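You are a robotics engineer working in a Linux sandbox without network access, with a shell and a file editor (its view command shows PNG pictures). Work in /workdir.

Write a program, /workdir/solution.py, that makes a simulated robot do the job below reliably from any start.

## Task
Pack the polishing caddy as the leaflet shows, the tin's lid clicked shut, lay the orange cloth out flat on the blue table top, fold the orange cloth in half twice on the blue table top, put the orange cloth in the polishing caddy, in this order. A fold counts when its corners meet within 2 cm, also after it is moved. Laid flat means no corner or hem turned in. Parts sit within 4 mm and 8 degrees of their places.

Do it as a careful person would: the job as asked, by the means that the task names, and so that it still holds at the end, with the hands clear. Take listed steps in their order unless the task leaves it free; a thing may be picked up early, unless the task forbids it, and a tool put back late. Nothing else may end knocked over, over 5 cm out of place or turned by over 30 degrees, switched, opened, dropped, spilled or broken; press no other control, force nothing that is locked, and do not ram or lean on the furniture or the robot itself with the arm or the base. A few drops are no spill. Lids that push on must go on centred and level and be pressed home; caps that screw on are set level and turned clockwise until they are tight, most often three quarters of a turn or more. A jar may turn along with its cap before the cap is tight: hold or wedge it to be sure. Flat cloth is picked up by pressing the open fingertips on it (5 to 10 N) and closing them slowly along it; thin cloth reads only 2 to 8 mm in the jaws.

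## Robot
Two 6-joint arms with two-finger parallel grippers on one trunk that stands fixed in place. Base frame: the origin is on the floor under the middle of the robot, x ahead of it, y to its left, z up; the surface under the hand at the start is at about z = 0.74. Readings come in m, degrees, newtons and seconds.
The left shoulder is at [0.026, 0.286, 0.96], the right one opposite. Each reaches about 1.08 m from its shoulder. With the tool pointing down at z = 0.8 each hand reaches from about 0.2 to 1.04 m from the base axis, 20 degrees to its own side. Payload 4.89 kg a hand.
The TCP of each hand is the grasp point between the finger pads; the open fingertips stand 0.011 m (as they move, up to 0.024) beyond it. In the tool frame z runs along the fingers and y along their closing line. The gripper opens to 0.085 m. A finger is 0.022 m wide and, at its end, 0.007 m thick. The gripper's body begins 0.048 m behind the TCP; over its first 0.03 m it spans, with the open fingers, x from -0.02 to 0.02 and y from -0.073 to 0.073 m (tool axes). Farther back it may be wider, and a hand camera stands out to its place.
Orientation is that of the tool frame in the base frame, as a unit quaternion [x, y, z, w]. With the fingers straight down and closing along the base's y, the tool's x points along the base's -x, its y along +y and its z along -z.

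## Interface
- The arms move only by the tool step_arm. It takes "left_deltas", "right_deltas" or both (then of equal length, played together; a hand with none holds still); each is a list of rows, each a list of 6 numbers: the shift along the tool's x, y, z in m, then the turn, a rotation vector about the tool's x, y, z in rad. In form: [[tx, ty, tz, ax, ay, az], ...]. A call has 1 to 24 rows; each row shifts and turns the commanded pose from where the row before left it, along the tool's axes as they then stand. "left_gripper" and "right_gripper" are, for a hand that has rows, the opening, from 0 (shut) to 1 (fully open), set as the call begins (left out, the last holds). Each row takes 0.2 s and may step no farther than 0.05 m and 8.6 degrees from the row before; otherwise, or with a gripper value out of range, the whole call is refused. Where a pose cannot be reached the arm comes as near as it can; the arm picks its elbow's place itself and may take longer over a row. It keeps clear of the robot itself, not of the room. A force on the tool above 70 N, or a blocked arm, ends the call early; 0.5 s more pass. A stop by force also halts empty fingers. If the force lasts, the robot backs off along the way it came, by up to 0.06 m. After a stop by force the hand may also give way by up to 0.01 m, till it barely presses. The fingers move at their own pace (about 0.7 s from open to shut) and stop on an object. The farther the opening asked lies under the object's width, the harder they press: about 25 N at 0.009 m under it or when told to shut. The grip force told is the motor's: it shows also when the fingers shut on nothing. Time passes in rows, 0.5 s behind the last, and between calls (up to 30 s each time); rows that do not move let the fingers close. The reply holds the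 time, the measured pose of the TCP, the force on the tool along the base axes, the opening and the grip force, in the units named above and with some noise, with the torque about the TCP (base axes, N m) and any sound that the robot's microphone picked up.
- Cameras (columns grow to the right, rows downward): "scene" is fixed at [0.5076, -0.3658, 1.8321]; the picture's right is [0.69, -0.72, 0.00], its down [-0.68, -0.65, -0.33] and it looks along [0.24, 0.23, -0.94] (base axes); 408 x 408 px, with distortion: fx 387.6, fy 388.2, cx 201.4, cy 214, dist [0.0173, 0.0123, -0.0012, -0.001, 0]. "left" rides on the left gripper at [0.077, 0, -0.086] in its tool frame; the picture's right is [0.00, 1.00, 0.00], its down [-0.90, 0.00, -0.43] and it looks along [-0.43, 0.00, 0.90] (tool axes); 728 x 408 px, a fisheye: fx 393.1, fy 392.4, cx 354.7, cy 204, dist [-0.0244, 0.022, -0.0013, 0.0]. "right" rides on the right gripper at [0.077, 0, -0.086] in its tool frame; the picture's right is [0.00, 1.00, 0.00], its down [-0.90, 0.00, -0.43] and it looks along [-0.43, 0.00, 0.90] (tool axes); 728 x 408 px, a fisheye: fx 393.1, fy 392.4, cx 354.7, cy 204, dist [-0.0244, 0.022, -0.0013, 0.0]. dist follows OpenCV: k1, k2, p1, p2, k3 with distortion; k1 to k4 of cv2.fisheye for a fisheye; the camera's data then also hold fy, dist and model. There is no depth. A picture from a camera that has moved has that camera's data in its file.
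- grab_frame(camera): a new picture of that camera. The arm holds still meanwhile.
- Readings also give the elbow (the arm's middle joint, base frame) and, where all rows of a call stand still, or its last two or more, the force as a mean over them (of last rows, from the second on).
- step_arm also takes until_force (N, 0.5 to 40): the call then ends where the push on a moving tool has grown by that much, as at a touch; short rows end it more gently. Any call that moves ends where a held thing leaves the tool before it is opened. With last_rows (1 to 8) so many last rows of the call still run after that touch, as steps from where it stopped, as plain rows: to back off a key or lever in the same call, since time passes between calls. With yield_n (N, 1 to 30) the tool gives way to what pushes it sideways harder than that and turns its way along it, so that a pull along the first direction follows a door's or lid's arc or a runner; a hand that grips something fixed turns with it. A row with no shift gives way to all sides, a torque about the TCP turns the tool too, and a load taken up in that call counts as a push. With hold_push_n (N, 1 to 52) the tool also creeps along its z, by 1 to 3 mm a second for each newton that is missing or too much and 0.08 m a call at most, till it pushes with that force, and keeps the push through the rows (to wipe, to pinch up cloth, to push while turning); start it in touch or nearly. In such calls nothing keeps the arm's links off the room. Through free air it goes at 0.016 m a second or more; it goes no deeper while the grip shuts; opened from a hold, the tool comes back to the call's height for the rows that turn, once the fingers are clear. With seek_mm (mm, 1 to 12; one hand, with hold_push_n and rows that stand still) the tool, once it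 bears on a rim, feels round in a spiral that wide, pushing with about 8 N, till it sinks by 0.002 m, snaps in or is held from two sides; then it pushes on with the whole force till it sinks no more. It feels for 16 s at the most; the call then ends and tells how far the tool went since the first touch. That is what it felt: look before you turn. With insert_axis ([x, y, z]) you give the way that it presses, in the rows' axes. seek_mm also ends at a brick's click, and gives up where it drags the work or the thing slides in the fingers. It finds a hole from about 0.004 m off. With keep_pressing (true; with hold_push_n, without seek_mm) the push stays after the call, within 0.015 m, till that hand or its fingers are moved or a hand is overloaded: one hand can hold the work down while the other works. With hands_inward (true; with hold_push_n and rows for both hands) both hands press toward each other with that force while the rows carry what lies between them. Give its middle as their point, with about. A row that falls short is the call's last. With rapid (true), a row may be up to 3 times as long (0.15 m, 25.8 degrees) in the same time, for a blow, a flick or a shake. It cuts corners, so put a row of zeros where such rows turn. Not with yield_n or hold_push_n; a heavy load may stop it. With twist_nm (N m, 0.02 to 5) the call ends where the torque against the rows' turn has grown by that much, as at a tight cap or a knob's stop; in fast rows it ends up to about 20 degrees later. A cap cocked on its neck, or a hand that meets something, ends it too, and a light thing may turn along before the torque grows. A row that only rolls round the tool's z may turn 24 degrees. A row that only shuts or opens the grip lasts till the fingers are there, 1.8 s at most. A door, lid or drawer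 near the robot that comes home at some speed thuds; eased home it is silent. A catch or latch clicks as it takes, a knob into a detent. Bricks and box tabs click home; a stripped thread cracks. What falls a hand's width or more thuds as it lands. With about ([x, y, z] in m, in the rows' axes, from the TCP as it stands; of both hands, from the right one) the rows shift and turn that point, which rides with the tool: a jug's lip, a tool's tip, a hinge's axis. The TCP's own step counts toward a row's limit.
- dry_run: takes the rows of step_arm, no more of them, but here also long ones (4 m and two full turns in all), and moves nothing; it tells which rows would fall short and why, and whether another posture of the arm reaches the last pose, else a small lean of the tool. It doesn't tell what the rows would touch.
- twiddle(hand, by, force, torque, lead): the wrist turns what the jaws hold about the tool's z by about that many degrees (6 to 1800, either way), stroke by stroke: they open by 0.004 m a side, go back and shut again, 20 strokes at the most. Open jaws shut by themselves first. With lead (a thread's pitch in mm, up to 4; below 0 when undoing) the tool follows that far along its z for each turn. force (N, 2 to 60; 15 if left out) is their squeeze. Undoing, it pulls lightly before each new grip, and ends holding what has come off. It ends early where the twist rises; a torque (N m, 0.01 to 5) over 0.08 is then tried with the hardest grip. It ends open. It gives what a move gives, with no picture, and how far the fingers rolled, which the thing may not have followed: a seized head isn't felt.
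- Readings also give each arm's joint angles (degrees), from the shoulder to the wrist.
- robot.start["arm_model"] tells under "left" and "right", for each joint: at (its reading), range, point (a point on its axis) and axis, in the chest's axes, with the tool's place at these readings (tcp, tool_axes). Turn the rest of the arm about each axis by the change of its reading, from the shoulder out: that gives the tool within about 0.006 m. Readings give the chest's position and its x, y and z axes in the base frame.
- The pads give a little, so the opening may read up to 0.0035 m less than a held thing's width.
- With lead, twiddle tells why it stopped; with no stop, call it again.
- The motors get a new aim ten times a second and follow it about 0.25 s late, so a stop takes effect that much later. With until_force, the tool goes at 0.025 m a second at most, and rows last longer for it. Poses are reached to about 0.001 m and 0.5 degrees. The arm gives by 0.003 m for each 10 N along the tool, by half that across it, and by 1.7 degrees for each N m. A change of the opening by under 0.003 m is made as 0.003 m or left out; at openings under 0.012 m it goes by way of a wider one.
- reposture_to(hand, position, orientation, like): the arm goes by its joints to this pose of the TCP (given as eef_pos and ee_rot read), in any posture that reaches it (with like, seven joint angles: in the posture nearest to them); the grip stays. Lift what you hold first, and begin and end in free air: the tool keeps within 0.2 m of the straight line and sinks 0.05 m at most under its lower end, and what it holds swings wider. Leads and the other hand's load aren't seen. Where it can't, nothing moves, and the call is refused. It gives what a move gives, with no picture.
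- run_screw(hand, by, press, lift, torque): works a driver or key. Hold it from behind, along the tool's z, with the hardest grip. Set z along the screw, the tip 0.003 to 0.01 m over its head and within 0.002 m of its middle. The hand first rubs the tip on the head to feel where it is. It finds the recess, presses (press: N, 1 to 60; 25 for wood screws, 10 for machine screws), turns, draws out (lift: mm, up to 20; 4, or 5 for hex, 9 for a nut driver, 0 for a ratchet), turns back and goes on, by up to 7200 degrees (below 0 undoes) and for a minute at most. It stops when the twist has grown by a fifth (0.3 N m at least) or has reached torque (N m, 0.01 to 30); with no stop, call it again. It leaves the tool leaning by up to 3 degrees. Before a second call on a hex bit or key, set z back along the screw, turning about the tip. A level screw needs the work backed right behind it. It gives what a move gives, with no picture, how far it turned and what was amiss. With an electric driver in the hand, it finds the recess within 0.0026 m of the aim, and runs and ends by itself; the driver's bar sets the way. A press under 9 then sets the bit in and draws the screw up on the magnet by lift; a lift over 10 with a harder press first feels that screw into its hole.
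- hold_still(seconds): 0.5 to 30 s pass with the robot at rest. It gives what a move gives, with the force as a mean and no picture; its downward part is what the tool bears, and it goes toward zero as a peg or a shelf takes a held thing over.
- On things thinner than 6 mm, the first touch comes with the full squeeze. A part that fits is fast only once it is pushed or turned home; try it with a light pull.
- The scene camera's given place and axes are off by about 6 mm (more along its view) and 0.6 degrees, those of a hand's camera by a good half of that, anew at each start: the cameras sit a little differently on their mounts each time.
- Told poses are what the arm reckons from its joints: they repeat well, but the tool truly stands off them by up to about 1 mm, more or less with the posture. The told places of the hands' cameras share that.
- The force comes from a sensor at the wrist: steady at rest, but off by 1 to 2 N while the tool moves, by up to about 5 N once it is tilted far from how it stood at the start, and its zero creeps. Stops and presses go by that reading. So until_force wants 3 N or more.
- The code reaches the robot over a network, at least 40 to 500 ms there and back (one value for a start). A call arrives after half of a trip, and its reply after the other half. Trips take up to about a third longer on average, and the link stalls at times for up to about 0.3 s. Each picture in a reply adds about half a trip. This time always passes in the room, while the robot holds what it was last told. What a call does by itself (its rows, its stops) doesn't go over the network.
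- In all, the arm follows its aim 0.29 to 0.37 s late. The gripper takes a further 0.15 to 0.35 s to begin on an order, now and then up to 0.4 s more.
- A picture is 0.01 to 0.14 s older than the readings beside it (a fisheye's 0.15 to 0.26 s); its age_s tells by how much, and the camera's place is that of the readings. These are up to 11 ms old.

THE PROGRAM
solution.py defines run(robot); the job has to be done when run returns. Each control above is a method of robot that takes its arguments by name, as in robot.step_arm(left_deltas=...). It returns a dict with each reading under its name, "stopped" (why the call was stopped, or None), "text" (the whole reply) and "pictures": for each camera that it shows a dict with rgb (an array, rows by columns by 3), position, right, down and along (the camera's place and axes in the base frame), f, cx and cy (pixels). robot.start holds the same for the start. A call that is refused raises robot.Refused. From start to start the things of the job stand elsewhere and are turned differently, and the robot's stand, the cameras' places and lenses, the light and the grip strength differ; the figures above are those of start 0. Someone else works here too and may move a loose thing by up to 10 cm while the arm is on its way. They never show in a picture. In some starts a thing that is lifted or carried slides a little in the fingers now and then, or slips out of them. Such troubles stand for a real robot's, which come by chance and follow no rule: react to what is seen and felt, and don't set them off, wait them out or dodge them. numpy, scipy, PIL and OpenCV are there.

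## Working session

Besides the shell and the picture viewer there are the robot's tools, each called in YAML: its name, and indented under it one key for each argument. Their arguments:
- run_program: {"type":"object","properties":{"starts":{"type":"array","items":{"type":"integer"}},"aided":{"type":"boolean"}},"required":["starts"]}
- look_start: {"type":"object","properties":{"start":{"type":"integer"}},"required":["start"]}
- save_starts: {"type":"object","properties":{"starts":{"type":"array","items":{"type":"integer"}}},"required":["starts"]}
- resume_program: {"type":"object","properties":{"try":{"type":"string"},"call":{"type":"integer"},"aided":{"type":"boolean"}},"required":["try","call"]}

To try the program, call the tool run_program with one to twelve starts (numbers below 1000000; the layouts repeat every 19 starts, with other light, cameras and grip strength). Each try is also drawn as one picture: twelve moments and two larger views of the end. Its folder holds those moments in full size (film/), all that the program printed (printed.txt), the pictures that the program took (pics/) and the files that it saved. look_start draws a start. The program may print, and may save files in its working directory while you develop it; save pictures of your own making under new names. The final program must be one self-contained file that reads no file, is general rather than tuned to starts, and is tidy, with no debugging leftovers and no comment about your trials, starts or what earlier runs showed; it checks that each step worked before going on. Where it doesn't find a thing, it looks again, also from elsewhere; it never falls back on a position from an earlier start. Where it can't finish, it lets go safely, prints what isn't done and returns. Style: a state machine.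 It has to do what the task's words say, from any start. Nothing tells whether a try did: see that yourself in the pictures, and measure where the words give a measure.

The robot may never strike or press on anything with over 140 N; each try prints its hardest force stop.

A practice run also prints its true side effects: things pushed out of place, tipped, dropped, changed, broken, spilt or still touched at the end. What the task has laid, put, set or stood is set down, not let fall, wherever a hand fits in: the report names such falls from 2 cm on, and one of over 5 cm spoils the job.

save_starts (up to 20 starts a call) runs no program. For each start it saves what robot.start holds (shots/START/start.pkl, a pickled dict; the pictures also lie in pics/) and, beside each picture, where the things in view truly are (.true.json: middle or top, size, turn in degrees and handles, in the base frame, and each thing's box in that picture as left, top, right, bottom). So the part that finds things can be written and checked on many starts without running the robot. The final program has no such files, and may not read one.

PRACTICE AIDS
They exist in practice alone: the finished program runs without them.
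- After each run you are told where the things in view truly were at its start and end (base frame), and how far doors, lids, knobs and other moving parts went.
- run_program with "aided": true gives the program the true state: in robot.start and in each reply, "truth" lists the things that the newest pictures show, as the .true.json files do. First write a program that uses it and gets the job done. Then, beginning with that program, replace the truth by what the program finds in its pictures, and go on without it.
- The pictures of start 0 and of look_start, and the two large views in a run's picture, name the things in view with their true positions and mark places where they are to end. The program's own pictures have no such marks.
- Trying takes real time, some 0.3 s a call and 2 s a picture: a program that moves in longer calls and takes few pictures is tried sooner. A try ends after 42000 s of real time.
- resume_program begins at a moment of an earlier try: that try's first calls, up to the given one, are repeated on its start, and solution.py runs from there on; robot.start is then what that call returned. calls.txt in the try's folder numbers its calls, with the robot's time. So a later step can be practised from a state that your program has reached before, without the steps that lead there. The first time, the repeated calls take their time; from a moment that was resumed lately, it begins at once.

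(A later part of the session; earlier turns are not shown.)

```bash
cd /workdir; cat src/pack.py src/vision.py
```

```text
# ---------------------------------------------------------------- the things

# width, height: of the part; grip: height of the fingertips over its foot; well: where it goes along the row
Part = namedtuple("Part", "width height grip well")
PARTS = {"wax tin": Part(0.054, 0.034, 0.020, -0.070),         # in the leaflet's order
         "wax tin lid": Part(0.056, 0.013, 0.002, -0.070),
         "polish bottle": Part(0.038, 0.096, 0.034, -0.010),
         "tire shine bottle": Part(0.032, 0.086, 0.029, 0.041),
         "glass cleaner bottle": Part(0.026, 0.076, 0.028, 0.0865)}
TIN, LID = list(PARTS)[:2]
WELL_ROW, TRAY = 0.1055, -0.035   # the caddy's own y of its wells and of its tray's middle
FLOOR, BLOCK, RIM = TABLE + 0.004, TABLE + 0.020, TABLE + 0.030
CLOTH = 0.312                     # length of the cloth's sides


def on_caddy(caddy, points):
    """From the caddy's own x and y, and a height, to the base frame. caddy is [x, y, yaw]."""
    return np.asarray(points, float) @ turn(caddy[2]).T + flat(caddy)


def seat(caddy, name):
    return on_caddy(caddy, [PARTS[name].well, WELL_ROW, FLOOR + (0.0235 if name == LID else 0.0)])


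def support(caddy, point):
    """The height at which a thing would stand at this point."""
    x, y, _ = flat(point - caddy) @ turn(caddy[2])
    return TABLE if abs(x) > 0.11 or abs(y) > 0.14 else FLOOR if y < 0.07 else BLOCK


def outline(corners, gap=0.012):
    return np.vstack([np.linspace(a, b, int(norm(b - a) / gap) + 2) for a, b in zip(corners, np.roll(corners, -1, 0))])


def rectangle(x0, x1, y0, y1, z):
    return np.array([[x0, y0, z], [x1, y0, z], [x1, y1, z], [x0, y1, z]])


def as_posts(points, radius):
    return np.insert(np.reshape(points, (-1, 3)), 2, radius, axis=1)


# ---------------------------------------------------------------- pictures

TABLE_COLOUR = np.array([0.515, 0.61, 0.715])
# hue from, hue to, least and most saturation, least and most value
COLOURS = {"table": (198, 230, 0.11, 0.46, 0.27, 1), "cloth": (16, 47, 0.24, 1, 0.3, 1),
           "yellow": (41, 68, 0.11, 1, 0.25, 1), "gold": (28, 72, 0.09, 1, 0.15, 1),
           "red": (-18, 13, 0.42, 1, 0.08, 1), "purple": (248, 295, 0.38, 1, 0.08, 1), "teal": (165, 197, 0.42, 1, 0.08, 1),
           "white": (0, 360, 0, 0.12, 0.6, 1), "pale": (0, 360, 0, 0.14, 0.3, 1),
           "dark": (0, 360, 0, 0.6, 0, 0.27), "grey": (0, 360, 0, 0.2, 0, 0.48)}


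def remap(image, pixels):
    pixels = np.asarray(pixels, np.float32)
    return cv2.remap(image, pixels[..., 0], pixels[..., 1], cv2.INTER_LINEAR)


def blur(image, width):
    return cv2.GaussianBlur(image, (0, 0), width)


def grow(mask, by):
    """Widens a mask by so many cells, or narrows it for a negative number."""
    disc = cv2.getStructuringElement(cv2.MORPH_ELLIPSE, (2 * abs(by) + 1,) * 2)
    return (cv2.dilate if by > 0 else cv2.erode)(mask.astype(np.uint8), disc) > 0


def blobs(mask, least=1):
    """The connected parts of a mask, largest first."""
    _, labels, stats, _ = cv2.connectedComponentsWithStats(mask.astype(np.uint8))
    order = 1 + np.argsort(-stats[1:, cv2.CC_STAT_AREA])
    return [labels == k for k in order[:6] if stats[k, cv2.CC_STAT_AREA] >= least]


def filled(shape, pixels):
    """The mask of the convex hull of some pixels."""
    hull = cv2.convexHull(np.round(pixels).astype(np.int32))
    return cv2.fillConvexPoly(np.zeros(shape[:2], np.uint8), hull, 1) > 0


def cells(mask):
    return np.argwhere(mask)[:, ::-1]


def ground(x0, x1, y0, y1, size, z=TABLE):
    """A level grid of points; x runs along its rows."""
    x, y = np.meshgrid(np.arange(x0, x1, size), np.arange(y0, y1, size))
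    return np.stack([x, y, np.full_like(x, z)], -1)


def spots(grid, places):
    """The points of a grid at these columns and rows."""
    return grid[0, 0] + np.pad(places, ((0, 0), (0, 1))) * (grid[0, 1, 0] - grid[0, 0, 0])


class View:
    """A picture from a hand's fisheye camera: maps between the base frame and its pixels."""

    def __init__(self, picture, mount=np.zeros(6), gains=np.ones(3)):
        self.picture = picture
        self.focal, self.centre = np.array([picture["f"], picture["fy"]]), np.array([picture["cx"], picture["cy"]])
        self.recolour(gains)
        self.remount(mount)
        self.clear = np.pad(np.ones(np.subtract(self.rgb.shape[:2], 4), bool), 2)

    def hide(self, points):
        """Marks what lies behind these points as out of sight."""
        self.clear = self.clear & ~grow(filled(self.rgb.shape, self.pixels(points)), 4)

    def hide_colour(self, colour):
        self.clear = self.clear & ~grow(grow(self.mask(colour) > 0, -1), 4)

    def hide_fingers(self, pose, opening):
        half, tip = opening / 2, tip_reach(opening)
        pad = box_points([-0.012, 0.012], [half - 0.001, half + 0.010], [tip + 0.001, tip - 0.038])
        knuckle = np.vstack([box_points([-0.012, 0.015], [half + 0.002, half + 0.018], [tip - 0.016]),
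                             box_points([-0.02, 0.021], [half - 0.004, half + 0.029], [tip - 0.040]),
                             box_points([-0.02, 0.021], [0.004, half / 2 + 0.05], [tip - 0.08])])
        for piece, side in product((pad, knuckle), ([1, 1, 1], [1, -1, 1])):
            self.hide(placed(piece * side, pose))

    def recolour(self, gains):
        """Scales red, green and blue, so that what was overexposed stays white."""
        self.rgb = np.minimum(np.asarray(self.picture["rgb"]) * gains / 255, min(*gains, 1.0)).astype(np.float32)
        self.hsv, self.masks = cv2.cvtColor(blur(self.rgb, 0.6), cv2.COLOR_RGB2HSV), {}

    def remount(self, mount):
        """Places the camera: mount is its shift and turn from where it is said to be, in its own axes."""
        told = Rotation.from_matrix(np.column_stack([self.picture[k] for k in ("right", "down", "along")])).as_matrix()
        self.origin = self.picture["position"] + told @ mount[:3]
        self.axes = told @ spin(mount[3:])

    def bend(self, angle):
        return angle * np.polyval([*self.picture["dist"][3::-1], 1.0], angle ** 2)

    def pixels(self, points):
        p = (points - self.origin) @ self.axes
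        side = np.hypot(p[..., 0], p[..., 1]) + 1e-12
        return self.centre + self.focal * p[..., :2] * (self.bend(np.minimum(np.arctan2(side, p[..., 2]), 1.5)) / side)[..., None]

    def on_plane(self, pixels, z=TABLE):
        q = (pixels - self.centre) / self.focal
        angle = bent = norm(q)[..., None] + 1e-12
        for _ in range(6):
            angle = angle + bent - self.bend(angle)
        ray = np.concatenate([q * np.sin(angle) / bent, np.cos(angle)], -1) @ self.axes.T
        return self.origin + ray * (z - self.origin[2]) / np.minimum(ray[..., 2:], -1e-6)

    def mask(self, colour):
        """1 where the picture has this colour and 0 elsewhere; "shade" instead grows with darkness."""
        if colour not in self.masks:
            hue, saturation, value = np.moveaxis(self.hsv, -1, 0)
            if colour == "shade":
                found = -3 * np.log(value + 0.04)
            elif colour == "black":
                found = np.maximum(self.mask("dark"), self.mask("grey"))
            else:
                h0, h1, s0, s1, v0, v1 = COLOURS[colour]
                found = ((hue - h0) % 360 <= h1 - h0) & (s0 <= saturation) & (saturation <= s1 + 1e-4) & (v0 <= value) & (value <= v1 + 1e-4)
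            self.masks[colour] = found.astype(np.float32)
        return self.masks[colour]

    def sample(self, image, points):
        return remap(np.asarray(image, np.float32), self.pixels(points))

    def sees(self, points):
        return self.sample(self.clear, points) > 0.99


def survey_map(views, colour, grid):
    """For each point of the grid, the share of the views seeing it in which it has this colour; nan if unseen."""
    seen = np.array([view.sees(grid) for view in views])
    votes = np.array([view.sample(view.mask(colour), grid) for view in views])
    return np.where(seen.any(0), (seen * votes).sum(0) / np.maximum(seen.sum(0), 1), np.nan)


def balance(views):
    """Finds the gains that give the table top its true colour in a camera's pictures."""
    grid = ground(0.53, 0.9, -0.58, 0.55, 0.01)
    rgb = np.vstack([view.sample(view.rgb, grid)[view.sees(grid)] for view in views])
    rgb = rgb[rgb[:, 2] > 0.8 * rgb[:, 0]]
    gains = TABLE_COLOUR / np.median(rgb[rgb[:, 1] > 0.7 * np.percentile(rgb[:, 1], 75)], 0)
    for view in views:
        view.recolour(gains)
    return gains


def scratches(view, grid):
    """The marks on the bare table top, as seen straight from above."""
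    top, value = view.sample(view.mask("table"), grid) > 0.5, view.sample(view.hsv[..., 2], grid)
    top &= value > 0.65 * np.percentile(np.r_[value[top], 0.0], 70)
    bare = grow(grow(grow(top, -1), 5), -12) & grow(view.sees(grid), -8)
    tint = view.sample(np.log((view.rgb[..., 0] + 0.02) / (view.rgb[..., 2] + 0.02)), grid)
    return np.clip(blur(tint, 1.0) - blur(tint, 3.5), -0.03, 0.06) * blur(bare.astype(np.float32), 1.5)


def matches(first, second, search, half=16):
    """Patches found in both maps: their cell in each, and a weight that knows a line from a spot."""
    for row in range(half + search, first.shape[0] - half - search, 20):
        for col in range(half + search, first.shape[1] - half - search, 20):
            patch = first[row - half:row + half + 1, col - half:col + half + 1]
            if (patch[4:-4, 4:-4] > 0.012).sum() < 8:
                continue
            wide = half + search
            score = cv2.matchTemplate(second[row - wide:row + wide + 1, col - wide:col + wide + 1], patch, cv2.TM_CCORR_NORMED)
            r, c = np.unravel_index(np.argmax(score), score.shape)
            if score[r, c] < 0.75 or not (0 < r < 2 * search and 0 < c < 2 * search):
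                continue
            s = score[r - 1:r + 2, c - 1:c + 2].astype(float)
            mixed = (s[0, 2] + s[2, 0] - s[0, 0] - s[2, 2]) / 4
            curve = np.array([[2 * s[1, 1] - s[1, 0] - s[1, 2], mixed], [mixed, 2 * s[1, 1] - s[0, 1] - s[2, 1]]])
            sharp, ways = np.linalg.eigh(curve)
            weight = np.sqrt(np.clip(sharp / max(sharp[1], 1e-9) - 0.12, 0, 1))[:, None] * ways.T
            fine = np.linalg.solve(curve + 0.01 * np.eye(2), [(s[1, 2] - s[1, 0]) / 2, (s[2, 1] - s[0, 1]) / 2])
            yield np.array([col, row]), np.array([col + c - search, row + r - search]) + np.clip(fine, -1, 1), weight


def calibrate(views):
    """Finds how a camera really sits on its hand, so that its pictures of the table's marks agree."""
    middle, mount = np.mean([view.origin for view in views], 0), np.zeros(6)
    grid = ground(middle[0] - 0.3, middle[0] + 0.35, middle[1] - 0.35, middle[1] + 0.35, 0.001)
    spread = np.repeat([0.003, 0.3], 3)
    for search in (14, 3):
        maps, pairs = [scratches(view, grid) for view in views], []
        for i, j in combinations(range(len(views)), 2):
            found = list(matches(maps[i], maps[j], search))
            if found:
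                *places, weights = map(np.array, zip(*found))
                pairs.append((weights, [(views[k], views[k].pixels(spots(grid, p))) for k, p in zip((i, j), places)]))
        if sum(len(weights) for weights, _ in pairs) < 25:
            break

        def misfit(scaled):
            for view in views:
                view.remount(scaled * spread)
            gaps = [weights @ (a.on_plane(p) - b.on_plane(q))[:, :2, None] for weights, ((a, p), (b, q)) in pairs]
            return np.r_[np.concatenate(gaps).ravel() / 0.0005, 0.5 * scaled]

        mount = spread * least_squares(misfit, mount / spread, loss="soft_l1" if search > 3 else "cauchy").x
        misfit(mount / spread)
    return mount


# ---------------------------------------------------------------- fitting shapes to pictures

Piece = namedtuple("Piece", "points colour solid")      # a convex piece of a thing, in the thing's own axes
Fit = namedtuple("Fit", "origin frame share count")     # share: of the outline in sight, what the pictures bear out


def turned_piece(profile, colour, solid=True, middle=(0.0, 0.0, 0.0)):
    """A round piece, from (radius, height) pairs."""
    ring = np.array([toward(a) for a in range(0, 360, 10)])
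    return Piece(np.vstack([ring * r + Z * z + middle for r, z in profile]), colour, solid)


def contours(view, pieces, origin, frame):
    """For each piece, points on its outline that no later or like piece hides, with the way the outline runs there."""
    eye = (view.origin - origin) @ frame
    ahead = unit(np.vstack([piece.points for piece in pieces]).mean(0) - eye)
    across = np.linalg.svd(ahead[None])[2][1:]
    across[1] = np.cross(ahead, across[0])
    drawn = lambda p: (p - eye) @ across.T / np.maximum((p - eye) @ ahead, 0.01)[:, None]
    rims = [piece.points[cv2.convexHull(drawn(piece.points).astype(np.float32), returnPoints=False).ravel()] for piece in pieces]
    for i, (piece, rim) in enumerate(zip(pieces, rims)):
        runs = np.roll(rim, -1, 0) - rim
        ends = np.cumsum(norm(runs))
        marks = np.arange(0.001, ends[-1], max(0.002, ends[-1] / 150))
        k = np.searchsorted(ends, marks)
        points, ways = rim[k] + runs[k] * (1 - (ends[k] - marks) / norm(runs[k]))[:, None], runs[k] / norm(runs[k])[:, None]
        keep = np.ones(len(points), bool)
        for j, (other, hull) in enumerate(zip(pieces, map(drawn, rims))):
            if piece.solid and other.solid and (j > i or j < i and other.colour == piece.colour):
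                inward = (np.roll(hull, -1, 0) - hull)[:, ::-1] * [-1, 1]
                keep &= ((drawn(points)[:, None] - hull) * inward / norm(inward)[:, None]).sum(-1).min(1) < -0.004
        if piece.colour and keep.any():
            yield piece.colour, points[keep], ways[keep]


def edges(view, colour, pixels, normals, span):
    """How far along each outward normal the colour ends, and whether it clearly does."""
    steps = np.arange(-span - 2, span + 2.1, 0.5)
    line = pixels[:, None] + normals[:, None] * steps[:, None]
    rgb, inside = remap(view.rgb, line), remap(view.mask(colour), line)
    steep, ending = norm(rgb[:, 6:-2] - rgb[:, 2:-6]), np.clip(inside[:, :-8] - inside[:, 8:], 0, 1)
    steps, rows = steps[4:-4], np.arange(len(pixels))
    best = np.argmax(np.sqrt(steep) * ending * np.exp(-0.5 * (steps / span) ** 2), 1)
    weights = (steep / (steep[rows, best, None] + 1e-6)) ** 4 * (abs(steps - steps[best, None]) <= 1.5) + 1e-9
    hidden = remap(view.clear.astype(np.float32), line[:, len(line[0]) // 2 + np.array([-4, 4])]).min(1) < 0.99
    return weights @ steps / weights.sum(1), (ending[rows, best] > 0.45) & ~hidden, ~hidden


def fit(views, pieces, origin, frame, loose, spans=(10, 5, 3, 2)):
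    """Moves a shape till its outlines lie on edges in the pictures.

    loose tells how far it may be off along (m) and about (degrees) its own x, y and z.
    """
    free, loose = np.flatnonzero(loose), np.array(loose, float)
    guess, good, seen = np.zeros(len(free)), 0, 0

    def moved(scaled):
        change = np.zeros(6)
        change[free] = scaled * loose[free]
        return origin + frame @ change[:3], frame @ spin(change[3:])

    def misfit(scaled):
        o, f = moved(scaled)
        return np.concatenate([((view.pixels(o + p @ f.T) - aim) * n).sum(1) for view, p, aim, n in found] + [scaled])

    for span in spans:
        (o, f), found, seen = moved(guess), [], 0
        for view in views:
            for colour, points, ways in contours(view, pieces, o, f):
                pixels = view.pixels(o + points @ f.T)
                along = view.pixels(o + (points + 1e-4 * ways) @ f.T) - pixels
                normals = along[:, ::-1] * [1, -1] / (norm(along)[:, None] + 1e-12)
                offsets, clear, in_sight = edges(view, colour, pixels, normals, span)
                found.append((view, points[clear], (pixels + normals * offsets[:, None])[clear], normals[clear]))
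                seen += in_sight.sum()
        if sum(len(f[1]) for f in found) < 10:
            return Fit(o, f, 0.0, 0)
        result = least_squares(misfit, guess, loss="cauchy", f_scale=max(0.7, span / 4), xtol=1e-3, ftol=1e-4)
        guess, good = result.x, int((abs(result.fun[:-len(free)]) < 1.3).sum())
    return Fit(*moved(guess), good / max(seen, 1), good)
```

```bash
cd /workdir; cat src/finders.py
```

```text
# ---------------------------------------------------------------- finding things

def bottle(colour, radius, shoulder, neck_radius, neck, top):
    return [turned_piece([(radius, 0.001), (radius, shoulder), (neck_radius, neck)], colour),
            turned_piece([(0.009, neck), (0.009, top)], "pale")]


WAX = turned_piece([(0.0236, 0.0335)], "gold", False)
SHAPES = dict(zip(PARTS, (
    [turned_piece([(0.0272, 0.002), (0.0272, 0.016)], "gold"), turned_piece([(0.0275, 0.016), (0.0275, 0.033)], None), WAX],
    [turned_piece([(0.0277, 0.0), (0.0277, 0.012), (0.0265, 0.013)], "gold")],
    bottle("red", 0.019, 0.0685, 0.009, 0.081, 0.0945),
    bottle("purple", 0.0158, 0.0585, 0.0085, 0.0715, 0.0845),
    bottle("teal", 0.013, 0.049, 0.0065, 0.0612, 0.0745))))
TWIN = {TIN: LID, LID: TIN}       # these two look alike from above
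NOTHING = Fit(np.zeros(3), np.eye(3), 0.0, 0)
Cloth = namedtuple("Cloth", "corners area whole")       # corners run anticlockwise; whole: none of it is out of sight


def body(name, place):
    return place.origin + np.vstack([piece.points for piece in SHAPES[name]]) @ place.frame.T


def upright(place):
    return place.frame[2, 2] > 0.98


def sure(found, share=0.6):
    return found.share > share and found.count >= 15


def find_edge(views):
    """The x of the table's front edge, from cameras that stand over the table."""
    grid, votes = ground(0.2, 0.7, -0.5, 0.5, 0.002), 0
    xs = grid[0, :, 0]
    for view in views:
        top = view.sample(view.mask("table"), grid) > 0.5
        floor = view.sees(grid) & ~grow(top, 1)
        votes += (np.roll(top, -3, 1) & np.roll(floor, 3, 1)).sum(0) * (xs < view.origin[0] - 0.02)
    if votes.max() < 100:
        raise Trouble("the table's edge is not in sight")
    near = (votes > votes.max() / 2) & (abs(xs - xs[votes.argmax()]) < 0.012)
    return np.average(xs[near], weights=votes[near])


def find_leaflet(views, edge):
    """Posts that stand for the leaflet, which leans back from its lower edge."""
    grid = ground(edge + 0.2, edge + 0.74, -0.58, 0.45, 0.005)
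    paper = blobs(grow(grow(grow(survey_map(views, "white", grid) > 0.6, -1), 3), -2), 200)
    if not paper:
        return np.zeros((0, 4))
    corners = spots(grid, cv2.approxPolyDP(cv2.convexHull(cells(paper[0]).astype(np.float32)), 2.0, True)[:, 0])
    a, b = max(zip(corners, np.roll(corners, -1, 0)), key=lambda side: side[0][1] - side[1][1])
    half = max(0.42 - norm(a - b) / 2, 0.21)
    sheet = [outline(rectangle(near, 0.19 - near, -half, half, z), 0.03) for near, z in ((0.0, 0.06), (0.03, 0.15), (0.06, 0.265))]
    return as_posts(np.vstack(sheet) @ turn(heading(a - b) - 90).T + (a + b) / 2, 0.01)


def fit_caddy(views, guess, packed, loose=0.004, spans=(8, 4, 2, 2)):
    boxes = [Piece(box_points([-0.11, 0.11], ys, [0.0, top - TABLE]), "shade", True)
             for ys, top in (([-0.1405, 0.0705], RIM), ([0.0705, 0.1405], BLOCK))]
    wells = [turned_piece([(part.width / 2 + 0.001, BLOCK - TABLE)], "shade", False, (part.well, WELL_ROW, 0.0))
             for name, part in PARTS.items() if name != LID and name not in packed]
    return fit(views, boxes + wells, at(guess, TABLE), turn(guess[2]), [loose, loose, 0, 0, 0, loose * 400], spans)


def find_caddy(views, edge, packed, known=None):
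    """Looks for a dark oblong on the table; its wells, or how it stood before, tell which end is which."""
    size, best = 0.006, (0, None)
    grid, around = ground(edge - 0.1, edge + 0.75, -0.9, 0.35, size, TABLE + 0.015), ground(-0.18, 0.181, -0.18, 0.181, size)
    dark = np.nan_to_num(survey_map(views, "black", grid) - survey_map(views, "table", grid)) * (grid[..., 0] > edge)
    for yaw in range(0, 180, 4):
        outside = (abs(around @ turn(yaw))[..., :2] - [0.11, 0.14]).max(-1)
        score = cv2.filter2D(dark, -1, np.where(outside < 0, 1.0, -1.0 * (outside < 0.025)), borderType=cv2.BORDER_CONSTANT)
        if score.max() > best[0]:
            best = score.max(), at(grid.reshape(-1, 3)[score.argmax()], yaw)
    if best[1] is None:
        return NOTHING
    guess = best[1]
    yaws = [guess[2], guess[2] - 180] if known is None else [known[2] + wrap(guess[2] - known[2], 180)]
    return max((fit_caddy(views, at(guess, yaw), packed, 0.008, (16, 8, 4, 2, 2)) for yaw in yaws), key=lambda found: found.count)


def sightings(views, name, edge):
    """Patches of the part's colour and about its size, as points at its height; the best seen come first."""
    part, found = PARTS[name], []
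    colour = "yellow" if name in TWIN else SHAPES[name][0].colour
    for view in views:
        for blob in blobs(grow(grow(grow(view.mask(colour) * view.clear > 0, -1), 5), -4), 120):
            points = view.on_plane(cells(blob)[::3], TABLE + min(part.height * 0.9, 0.035))
            middle = points.mean(0)
            area = blob.sum() * (norm(middle - view.origin) / view.focal[0]) ** 2
            if 0.3 < area / part.width ** 2 < 4 and edge < middle[0] < edge + 0.78 and abs(middle[1]) < 0.8:
                found.append((view, points))
    return sorted(found, key=lambda seen: norm(seen[1].mean(0) - seen[0].origin))


def refit(views, name, place, spans=(10, 5, 3, 2)):
    """Fits a part that should still be about where it was."""
    loose = [0.006, 0.006, 0, 0, 0, 0] if place.frame[2, 2] > 0.999 else [0.004, 0.004, 0.006, 8, 5, 0]
    return fit(views, SHAPES[name], place.origin, place.frame, loose, spans)


def guesses(view, points, name, caddy, standing):
    """How a part may stand, or else lean or lie, given a patch of its colour."""
    part, pixels, floor = PARTS[name], view.pixels(points), support(caddy, points.mean(0))
    foot = at(view.on_plane(pixels, points[0, 2] + floor - TABLE).mean(0), floor)
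    if standing:
        return [Fit(foot, np.eye(3), 0, 0)]
    points = view.on_plane(pixels, floor + part.width / 2)
    long = np.linalg.svd(points - points.mean(0), full_matrices=False)[2][0]
    return [Fit(points.mean(0) - way * part.height * 0.42, np.column_stack([Z, np.cross(way, Z), way]), 0, 0)
            for way in (long, -long) if name not in TWIN] + [Fit(foot + Z * 0.004, spin([3, 3, 0]), 0, 0)]


def find_part(views, name, edge, caddy, known):
    """Looks for a part by its colour and shape. known holds where the parts were last seen."""
    seen, best, twin = sightings(views, name, edge), NOTHING, TWIN.get(name)
    for standing, (view, points) in product((True, False), seen[:10]):
        if twin in known and norm(flat(points.mean(0) - known[twin].origin)) < 0.035:
            continue
        witnesses = [other for other, patch in seen if norm(patch.mean(0) - points.mean(0)) < 0.05][:3]
        attempt = lambda shape, guess: refit(witnesses, shape, refit([view], shape, guess, (16, 8, 4)), (5, 3, 2))
        for guess in guesses(view, points, name, caddy, standing):
            found = attempt(name, guess)
            if not (standing and twin and attempt(twin, guess).count > found.count):
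                best = max(best, found, key=lambda f: f.share * min(f.count, 40))
        if sure(best, 0.72):
            break
    return best


def find_cloth(views, middle, aside=0.34):
    """The largest four-sided figure inside the outline of the cloth that lies around middle."""
    size = 0.0015
    grid = ground(middle[0] - 0.34, middle[0] + 0.34, middle[1] - aside, middle[1] + aside, size, TABLE + 0.003)
    share = survey_map(views, "cloth", grid)
    found = blobs(grow(grow(share > 0.5, -1), 1), 3000)
    if not found:
        return None
    rim = max(cv2.findContours(found[0].astype(np.uint8), cv2.RETR_EXTERNAL, cv2.CHAIN_APPROX_NONE)[0], key=len)
    hull = cv2.approxPolyDP(cv2.convexHull(rim), 0.7, True)[:, 0].astype(np.float32)
    best = max(combinations(hull, 4), key=lambda four: cv2.contourArea(np.array(four)), default=None)
    whole = not (grow(found[0], 3) & np.pad(np.isnan(share[1:-1, 1:-1]), 1, constant_values=True)).any()
    return best and Cloth(spots(grid, best), cv2.contourArea(rim) * size ** 2, whole)
```

```bash
cd /workdir; cat src/scene.py
```

```text
# ---------------------------------------------------------------- what is where

class Scene:
    """What is known of the things on the table."""

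    def __init__(self):
        self.edge = self.caddy = self.cloth = None
        self.leaflet = np.zeros((0, 4))
        self.parts, self.packed = {}, []

    def loose(self):
        return [name for name in PARTS if name not in self.packed]

    def place_caddy(self, found):
        self.caddy = at(found.origin, heading(found.frame[:, 0]))
        self.parts.update({name: Fit(seat(self.caddy, name), np.eye(3), 0, 0) for name in self.packed})

    def update_caddy(self, views):
        """Takes the caddy's place from these pictures. False if they do not show it."""
        for view, name in product(views, self.packed):
            view.hide(body(name, self.parts[name]))
        found = NOTHING if self.caddy is None else fit_caddy(views, self.caddy, self.packed)
        if not sure(found, 0.66):
            found = find_caddy(views, self.edge, self.packed, self.caddy)
        if sure(found):
            self.place_caddy(found)
        return sure(found)

    def update_part(self, views, name):
        """Takes a loose part's place from these pictures. False if they do not show it."""
        found = refit(views, name, self.parts[name]) if name in self.parts else NOTHING
        if not sure(found, 0.72):
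            found = find_part(views, name, self.edge, self.caddy, self.parts)
        if sure(found):
            self.parts[name] = found
        return sure(found)

    def tray_rim(self):
        return outline(on_caddy(self.caddy, rectangle(-0.1075, 0.1075, -0.138, 0.0685, RIM)), 0.006)

    def in_tray(self, points, slack):
        offsets = (points - on_caddy(self.caddy, [0, TRAY, 0])) @ turn(self.caddy[2])
        return (abs(offsets[..., :2]) < np.add([0.105, 0.101], slack)).all()

    def posts(self, *but):
        """Everything that the hands keep clear of, but for the things named."""
        rows = [self.leaflet]
        for name, place in self.parts.items():
            if name not in but:
                radius, axis = PARTS[name].width / 2, place.frame[:, 2]
                line = np.linspace(place.origin, place.origin + axis * PARTS[name].height, 5)
                rows.append(as_posts(line + Z * radius * norm(axis[:2]), radius))
        if "caddy" not in but:
            block = outline(on_caddy(self.caddy, rectangle(-0.105, 0.105, 0.075, 0.135, BLOCK - 0.002)))
            rows += [as_posts(self.tray_rim(), 0.002), as_posts(block, 0.005)]
        if "cloth" not in but:
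            rows.append(as_posts(outline(self.cloth.corners + Z * 0.003), 0.003))
        return np.vstack(rows)

    def bare_spots(self, name, room):
        """Places on the table with this much room around them, those on the part's way to its well first."""
        posts, cloth, found = self.posts(name), self.cloth.corners[:, :2].astype(np.float32), []
        for spot in box_points(self.edge + np.arange(0.06, 0.37, 0.03), np.arange(-0.45, 0.46, 0.03), [TABLE]):
            gap = clearance(spot[None], posts)
            if gap > room and cv2.pointPolygonTest(cloth, tuple(spot[:2]), False) < 0 and support(self.caddy, spot) == TABLE:
                way = norm(spot - self.parts[name].origin) + norm(spot - seat(self.caddy, name))
                found.append((way + 0.01 / min(gap - room + 0.02, 0.06), spot))
        return [spot for _, spot in sorted(found, key=lambda pair: pair[0])]


# ---------------------------------------------------------------- looking and getting about

OTHER = {"left": "right", "right": "left"}
PARK = {"left": pose_at([0.42, 0.58, 1.0]), "right": pose_at([0.50, -0.45, 1.0])}
CRUISE = TABLE + 0.19             # a hand at this height passes over everything but the leaflet


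def overlook(point, height, yaw, lean=0):
    """The pose at which a hand's camera, this far from a point of the table, has it in the middle of its free view."""
    pose = leaning(at(point, TABLE), yaw, lean)
    return shifted(pose, -axes(pose) @ [0.077 - 0.34 * height, 0, height - 0.086])


class Worker:
    """What all the steps share."""

    def __init__(self, robot):
        self.robot, self.arms, self.scene = robot, Arms(robot), Scene()
        self.cameras = {}         # for each hand, its camera's mount and gains

    def look(self, hand, hide=True):
        self.arms.rest()
        view = View(self.robot.grab_frame(camera=hand)["pictures"][hand], **self.cameras.get(hand, {}))
        if hide:
            view.hide_fingers(self.arms.measured(hand), self.arms.width(hand))
        return view

    def gap(self, hand, pose, hull, posts):
        """Room between the posts and the hand with its wrist, and between the table and the wrist."""
        wrist = self.arms.reach[hand].wrist_points(pose)
        near = posts[norm(posts[:, :2] - pose[:2]) < 0.5]
        over_table = np.maximum(wrist[:, 2] - TABLE, self.scene.edge - wrist[:, 0])
        return min(clearance(np.vstack([placed(hull, pose), wrist]), near), over_table.min())

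    def margin(self, waypoints, opening, *but):
        """The least room or spare reach on the way through these waypoints."""
        hull, posts = hand_points(opening), self.scene.posts("cloth", *but)
        return min(min(self.arms.reach[h].spare(pose), self.gap(h, pose, hull, posts)) for w in waypoints for h, pose in w.items())

    def hop(self, goals, grip=FULL):
        """Takes empty hands up, across and down to new poses."""
        arms = self.arms
        above = lambda poses: {h: arms.reach[h].nearest(raised(pose, CRUISE)) for h, pose in poses.items()}
        low = {h: arms.aim[h] for h in goals if arms.aim[h][2] < CRUISE - 0.005}
        if low:
            arms.go(above(low))
        arms.go(above(goals), grip=grip)
        if any(pose[2] < CRUISE for pose in goals.values()):
            arms.go(goals, step=0.025)

    def park(self, *hands):
        away = [h for h in hands if norm(self.arms.aim[h] - PARK[h]) > 0.01]
        if away:
            self.hop({h: PARK[h] for h in away})

    def view_cloth(self, middle, height, yaw):
        """Finds the cloth with the left hand's camera, from more sides if some of it is out of sight."""
        views = []
        self.park("right")
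        for rise, twist in ((0.0, 0), (0.04, 0), (0.04, 60), (0.08, -60)):
            self.hop({"left": overlook(middle, min(height + rise, 0.5), yaw + twist)})
            views.append(self.look("left"))
            cloth = find_cloth(views, middle)
            if cloth and cloth.whole:
                self.scene.cloth = cloth
                return cloth
            if cloth:
                middle = cloth.corners.mean(0)
        raise Trouble("the cloth is not in sight")
```

```bash
cd /workdir; cat src/packing.py
```

```text
# ---------------------------------------------------------------- packing
# A grip is [x, y, z, lean]: where the part's foot is in tool axes, and at what lean of the hand it stands upright.

Plan = namedtuple("Plan", "cost hand pick put next")
YAWS = range(-195, 226, 15)
TOUR = ((0.54, 0.0, 1.02, 0), (0.62, -0.07, 1.04, 80), (0.72, 0.0, 1.07, 0), (0.62, 0.07, 1.04, -80), (0.54, 0.0, 0.93, 0))
NUDGES = ((0, 0), (0, 0), (1.8, 0), (-1.8, 0), (0, 1.6), (0, -1.6), (3.5, 0), (-3.5, 0))       # mm


def grasp(name, place, yaw, lean):
    """The pose at which the pads close on the part's axis, with the fingertips clear of what it rests on."""
    part, axis = PARTS[name], place.frame[:, 2]
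    corner, cosine = 0.011 * abs(np.sin(np.radians(lean))), np.cos(np.radians(lean))
    if axis[2] > 0.7:
        pad = min(0.018, (part.height - part.grip) / 2)
        along = part.grip + corner + pad * cosine
    else:
        pad, along = min(0.018, (part.width / 2 - 0.002 - corner) / cosine), part.height * 0.45
    return leaning(place.origin + axis * along, yaw, lean, tip_reach(part.width) - pad)


def grip_of(pose, place):
    x, _, z = place.frame[:, 2] @ axes(pose)
    return np.r_[(place.origin - pose[:3]) @ axes(pose), np.degrees(np.arctan2(-x, -z))]


def held_place(pose, grip):
    return Fit(placed(grip[:3], pose), axes(pose) @ axes(leaning(Z, 0, grip[3])).T, 0, 0)


def fit_held(view, name, pose, grip, loose):
    """Fits a part in the hand. loose is about the middle of the pads, in level axes that are turned with the hand."""
    part, place, level = PARTS[name], held_place(pose, grip), turn(pose[3])
    pads = placed(Z * (tip_reach(part.width) - min(0.018, (part.height - part.grip) / 2)), pose)
    origin, frame = (place.origin - pads) @ level, level.T @ place.frame
    pieces = [piece._replace(points=origin + piece.points @ frame.T) for piece in SHAPES[name]]
    found = max((fit([view], pieces, pads - Z * slid, level, loose, (14, 8, 4, 2)) for slid in (0, 2 * loose[2], 4 * loose[2])),
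                key=lambda found: found.count)
    return found._replace(origin=found.origin + found.frame @ origin, frame=found.frame @ frame)


def carrying(grip, foot, yaw, lean):
    pose = leaning(foot, yaw, lean)
    return shifted(pose, -axes(pose) @ grip[:3])


class Packing(Worker):
    """The steps that put the tin, its lid and the bottles in their wells."""

    def __init__(self, robot):
        super().__init__(robot)
        self.tours = 0
        self.name = self.plan = self.grip = self.grip_error = None

    # -------- planning

    def cheapest(self, hand, poses, opening, near_yaw, foot):
        """Of some poses for holding the part at foot, the one with most room for the least turn, and what it costs."""
        but = (LID, TIN) if self.name == LID and foot[2] > BLOCK else (self.name,)
        hull, posts, reach, best = hand_points(opening), self.scene.posts(*but), self.arms.reach[hand], (np.inf, None)
        for pose in sorted(poses, key=lambda p: abs(p[3] - near_yaw)):
            cost = abs(pose[3] - near_yaw) / 90 + max(0, -pose[4]) / 10
            if cost + 0.6 < best[0] and min(reach.spare(pose), reach.spare(shifted(pose, Z * 0.11))) > 0.012:
                gap = self.gap(hand, pose, hull, posts)
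                if gap > 0.002 and cost + 0.02 / min(gap, 0.03) < best[0]:
                    best = cost + 0.02 / min(gap, 0.03), pose
        return best

    def best_put(self, hand, grip, foot, near_yaw, lying=None):
        """The best pose for putting the part there: upright, or else, at the lean `lying`, with its cap toward the robot."""
        poses = [carrying(grip, foot, yaw, grip[3] if lying is None else lying) for yaw in YAWS]
        if lying is not None:
            poses = [pose for pose in poses if held_place(pose, grip).frame[0, 2] < -0.9]
        return self.cheapest(hand, poses, PARTS[self.name].width + 0.012, near_yaw, foot)

    def picks(self, hand):
        """The best pose for taking the part, for each way of holding it."""
        place, found = self.scene.parts[self.name], []
        if upright(place):
            choices = [(lean, YAWS) for lean in (0, 10, -10, 20, -20, 30, -30)]
        else:
            ways = [heading(place.frame[:, 2]) + np.array([-360, 0, 360]) + flip for flip in (0, -180)]
            choices = product((0, 20, -20, 42, -42, 52, -52), ways)
        for lean, yaws in choices:
            poses = [grasp(self.name, place, yaw, lean) for yaw in yaws if YAWS[0] <= yaw <= YAWS[-1]]
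            cost, pose = self.cheapest(hand, poses, self.opening(), 10, place.origin)
            if pose is not None:
                found.append((cost, pose, grip_of(pose, place)))
        return found

    def opening(self):
        return min(FULL, PARTS[self.name].width + 0.026)

    def best_plan(self, hand, picks, foot, next_step, most_lean=None):
        best = Plan(np.inf, hand, None, None, next_step)
        for cost, pick, grip in picks:
            lean = lean_of(pick) if most_lean is None else grip[3]
            if cost + abs(lean) / 6 < best.cost and abs(lean) <= (most_lean or 25):
                more, put = self.best_put(hand, grip, foot, pick[3] / 2, lean if most_lean is None else None)
                best = min(best, Plan(cost + more + abs(lean) / 6, hand, pick, put, next_step), key=lambda plan: plan.cost)
        return best

    def within_reach(self, hand, spots):
        return [spot for spot in spots if self.arms.reach[hand].spare(pose_at(at(spot, CRUISE))) > 0.02]

    def make_plan(self):
        """Straight to the well if the right hand can do that; else first to a spot where the part is easier to take."""
        scene, radius = self.scene, PARTS[self.name].width / 2
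        picks = {hand: self.picks(hand) for hand in HANDS}
        plan = self.best_plan("right", picks["right"], seat(scene.caddy, self.name), "insert", 31)
        if plan.cost < 20:
            return plan
        standing = upright(scene.parts[self.name])
        for lying, hand in product([False] if standing else [False, True], HANDS):
            spots = self.within_reach(hand, scene.bare_spots(self.name, 0.1 if lying else radius + 0.02))
            for spot in (self.within_reach("right", spots) if standing else spots)[:12:2]:
                plan = self.best_plan(hand, picks[hand], spot + Z * radius * lying, "set_down", None if lying else 50)
                if plan.cost < 30:
                    return plan
        raise Trouble("no way to take the " + self.name)

    # -------- handling

    def carry(self, goal):
        """Takes the part to a pose on the lowest way that is clear."""
        arms, hand, posts, best = self.arms, self.plan.hand, self.scene.posts(self.name), (np.inf, None)
        load = body(self.name, held_place(arms.aim[hand], self.grip))[::4]
        hull = np.vstack([hand_points(arms.width(hand)), (load - arms.aim[hand][:3]) @ axes(arms.aim[hand])])
        for z, detour in product(np.arange(TABLE + 0.06, TABLE + 0.27, 0.02), (0.0, 0.1)):
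            if z + detour < best[0]:
                a, b = raised(arms.aim[hand], z), raised(goal, z)
                way = [a, shifted((a + b) / 2, -X * detour), b]
                poses = [a] + [p for p, q in zip(way, way[1:]) for p in np.linspace(p, q, int(norm((q - p)[:3]) / 0.02) + 3)[1:]]
                gap = min(self.gap(hand, pose, hull, posts) for pose in poses)
                spare = min(arms.reach[hand].spare(pose) for pose in poses)
                best = min(best, (z + detour + 100 * (max(0, 0.015 - gap) + max(0, 0.005 - spare)), way), key=lambda pair: pair[0])
        arms.go(*[{hand: pose} for pose in best[1]], step=0.04)
        if best[1][-1][2] > goal[2] + 0.001:
            arms.go({hand: goal}, step=0.018)

    def still_holding(self):
        return abs(self.arms.width(self.plan.hand) - PARTS[self.name].width) < 0.007

    def seen_grip(self, view, grip, loose=(0, 0.001, 0.003, 0, 2, 0)):
        """The grip that the picture shows; unless told otherwise, the part may have slid down or pivoted between the pads."""
        pose = self.arms.measured(self.plan.hand)
        found = fit_held(view, self.name, pose, grip, loose)
        if not (self.still_holding() and sure(found, 0.35)):
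            raise Trouble(f"the {self.name} is not in the hand")
        return grip_of(pose, found)

    def check_grip(self):
        """Sees how far the part has slid since it was taken; returns the picture."""
        view = self.look(self.plan.hand)
        self.grip = self.seen_grip(view, self.grip + self.grip_error) - self.grip_error
        view.hide(body(self.name, held_place(self.arms.measured(self.plan.hand), self.grip)))
        return view

    def lower(self, pose, clear):
        """Goes down to the pose, slowly from `clear` above it, till the part touches. Returns how high that was."""
        hand = self.plan.hand
        self.arms.go({hand: shifted(pose, Z * clear)}, step=0.015)
        self.arms.move({hand: shifted(pose, -Z * 0.008)}, until_force=4, step=0.003)
        return self.arms.measured(hand)[2] - pose[2]

    def let_go(self):
        hand, part = self.plan.hand, PARTS[self.name]
        self.scene.parts[self.name] = held_place(self.arms.measured(hand), self.grip)
        self.arms.stay([hand], grip=part.width + 0.012)
        self.grip = None
        self.arms.nudge([hand], Z * (part.height - part.grip + 0.04), step=0.025)

    def find_caddy_again(self):
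        for height in (0.28, 0.4):
            pose = overlook(self.scene.caddy, height, 0)
            if self.grip is None:
                self.hop({"right": pose})
            else:
                self.carry(pose)
            if self.scene.update_caddy([self.look("right") if self.grip is None else self.check_grip()]):
                return
        raise Trouble("the caddy is not in sight")

    # -------- states

    def survey(self):
        """Looks the table over from several sides; the first tour also sets up the cameras."""
        scene, views = self.scene, {h: [] for h in HANDS}
        aside = (0.0, 0.0, -0.12, 0.12)[self.tours % 4]
        self.tours += 1
        for x, y, z, yaw in TOUR:
            self.hop({h: pose_at([x - abs(aside) / 2, y + middle + aside, z], yaw) for h, middle in zip(HANDS, (0.30, -0.32))})
            for h in HANDS:
                views[h].append(self.look(h))
        self.cameras = self.cameras or {h: {"gains": balance(views[h]), "mount": calibrate(views[h])} for h in HANDS}
        both = views["left"] + views["right"]
        scene.edge = scene.edge or find_edge(both)
        scene.leaflet = find_leaflet(both, scene.edge)
        scene.cloth = find_cloth(both, [scene.edge + 0.25, 0.0], 0.66) or scene.cloth
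        if not (scene.cloth and scene.update_caddy(views["right"])):
            raise Trouble("the cloth or the caddy is not in sight")
        missing = [name for name in scene.loose() if not scene.update_part(both, name)]
        if missing:
            raise Trouble("not in sight: " + ", ".join(missing))
        return "fetch"

    def fetch(self):
        """Takes the next part, after a last look from just above it."""
        arms, scene = self.arms, self.scene
        if not scene.loose():
            return "inspect_cloth"
        name = self.name = scene.loose()[0]
        _, hand, pick, _, next_step = self.plan = self.make_plan()
        self.park(OTHER[hand])
        self.hop({hand: shifted(pick, Z * 0.11)}, self.opening())
        view, before = self.look(hand), scene.parts[name]
        if not scene.update_part([view], name):
            raise Trouble(f"the {name} is gone")
        place = scene.parts[name]
        if norm(place.origin - before.origin) > 0.008 or place.frame[:, 2] @ before.frame[:, 2] < 0.99:
            return "fetch"
        yaw = pick[3] + (0 if upright(place) else wrap(heading(place.frame[:, 2]) - pick[3], 180))
        pose = grasp(name, place, yaw, lean_of(pick))
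        arms.go({hand: shifted(pose, Z * (body(name, place)[:, 2].max() + 0.006 - placed(Z * TIP, pose)[2]))}, step=0.016)
        arms.go({hand: pose}, until_force=6)
        arms.stay([hand], grip=PARTS[name].width - 0.012)
        view = self.look(hand)
        grip = grip_of(arms.measured(hand), place)
        seen = self.seen_grip(view, grip * [1, 0, 1, 1], (0.002, 0.001, 0, 0, 0, 0))
        self.grip = np.where([0, 1, 0, 0], seen, grip if norm((seen - grip)[:3]) < 0.003 else seen)
        self.grip_error = (self.seen_grip(view, self.grip) - self.grip) * [1, 0, 1, 1]
        return next_step

    def set_down(self):
        """Puts the part on a bare spot of the table."""
        hand, put = self.plan.hand, self.plan.put
        if self.plan.next != "set_down":
            spots = self.within_reach(hand, self.scene.bare_spots(self.name, PARTS[self.name].width / 2 + 0.03))
            put = next((put for spot in spots[:30] for _, put in [self.best_put(hand, self.grip, spot, 0)] if put is not None), None)
            if put is None:
                raise Trouble("no bare spot for the " + self.name)
        target = held_place(put, self.grip)
        foot = at(target.origin, TABLE + (0 if target.frame[2, 2] > 0.7 else PARTS[self.name].width / 2))
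        self.carry(shifted(put, Z * 0.04))
        before = self.grip[3]
        self.check_grip()
        lean = self.grip[3] if target.frame[2, 2] > 0.7 else lean_of(put) + self.grip[3] - before
        self.lower(carrying(self.grip, foot, put[3], lean), 0.008)
        self.let_go()
        self.scene.parts[self.name] = Fit(foot, np.eye(3) if target.frame[2, 2] > 0.7 else target.frame, 0, 0)
        return "fetch"

    def aim_at_seat(self, yaw, nudge=(0, 0)):
        """Looks at the held part and its seat; returns the pose that brings them together, or None if the caddy has moved."""
        scene = self.scene
        before, view = seat(scene.caddy, self.name), self.check_grip()
        tin = copy(view)
        if not scene.update_caddy([view]):
            self.find_caddy_again()
            return None
        goal = seat(scene.caddy, self.name)
        if norm(goal - before) > 0.01:
            return None
        if self.name == LID:
            found = fit([tin], [WAX], seat(scene.caddy, TIN), np.eye(3), [0.001, 0.001, 0, 0, 0, 0], (5, 3, 2))
            goal = at(found.origin, goal[2]) if sure(found) else goal
        return carrying(self.grip, goal + turn(yaw) @ flat(nudge) / 1000, yaw, self.grip[3])

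    def insert(self):
        """Lowers the part into its well, or the lid on to the tin; if it lands on the rim, lifts it and tries beside."""
        arms, name = self.arms, self.name
        _, pose = self.best_put("right", self.grip, seat(self.scene.caddy, name), arms.aim["right"][3] / 2)
        if pose is None:
            return "set_down"
        yaw, arms.clicked = pose[3], False
        self.carry(shifted(pose, Z * 0.045))
        for nudge in NUDGES:
            pose = self.aim_at_seat(yaw, nudge)
            if pose is None:
                return "insert"
            high = self.lower(pose, 0.016 if name == LID else 0.021)
            if high > 0.004:
                arms.stay(["right"], 3, hold_push_n=10 if name == LID else 6, insert_axis=(-axes(pose)[2]).tolist())
                high = arms.measured("right")[2] - pose[2]
            if high < 0.005 or arms.clicked:
                self.let_go()
                return "check_seat"
            arms.nudge(["right"], Z * (0.03 - high), step=0.01)
        return "set_down"

    def seated(self, view, name):
        """Whether the part stands in its seat; False as well if the picture does not show it there."""
        goal = seat(self.scene.caddy, name)
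        found = fit([view], [WAX] if name == TIN else SHAPES[name], goal, np.eye(3), [0.003, 0.003, 0, 0, 0, 0], (8, 4, 3, 2))
        return sure(found, 0.5) and norm(found.origin - goal) < 0.004

    def check_seat(self):
        scene, name = self.scene, self.name
        view = self.look("right")
        bare = copy(view)
        bare.hide(body(name, scene.parts[name]))
        if not scene.update_caddy([bare]):
            self.find_caddy_again()
            view = self.look("right")
        if not self.seated(view, name):
            raise Trouble(f"the {name} is not in its place")
        if name == LID and not self.arms.clicked:
            return "press_lid"
        scene.packed.append(name)
        return "fetch"

    def press_lid(self):
        """Presses the middle of the lid with the shut fingertips till it clicks."""
        arms, near = self.arms, self.arms.aim["right"]
        top = seat(self.scene.caddy, LID) + Z * PARTS[LID].height
        poses = [leaning(top, near[3], lean_of(near) * share, TIP) for share in (0.0, 0.5, 1.0)]
        pose = next((p for p in poses if arms.reach["right"].spare(raised(p, near[2])) > 0.008), poses[-1])
        for force in (48, 52):
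            arms.go({"right": shifted(pose, Z * 0.03)}, grip=0, step=0.02)
            arms.go({"right": shifted(pose, Z * 0.01)}, step=0.01)
            arms.move({"right": shifted(pose, -Z * 0.008)}, until_force=4, step=0.004)
            arms.stay(["right"], 6, hold_push_n=force)
            arms.nudge(["right"], Z * 0.07, step=0.02)
            if arms.clicked:
                arms.stay(["right"], grip=FULL)
                return "check_seat"
        raise Trouble("the lid did not click")
```

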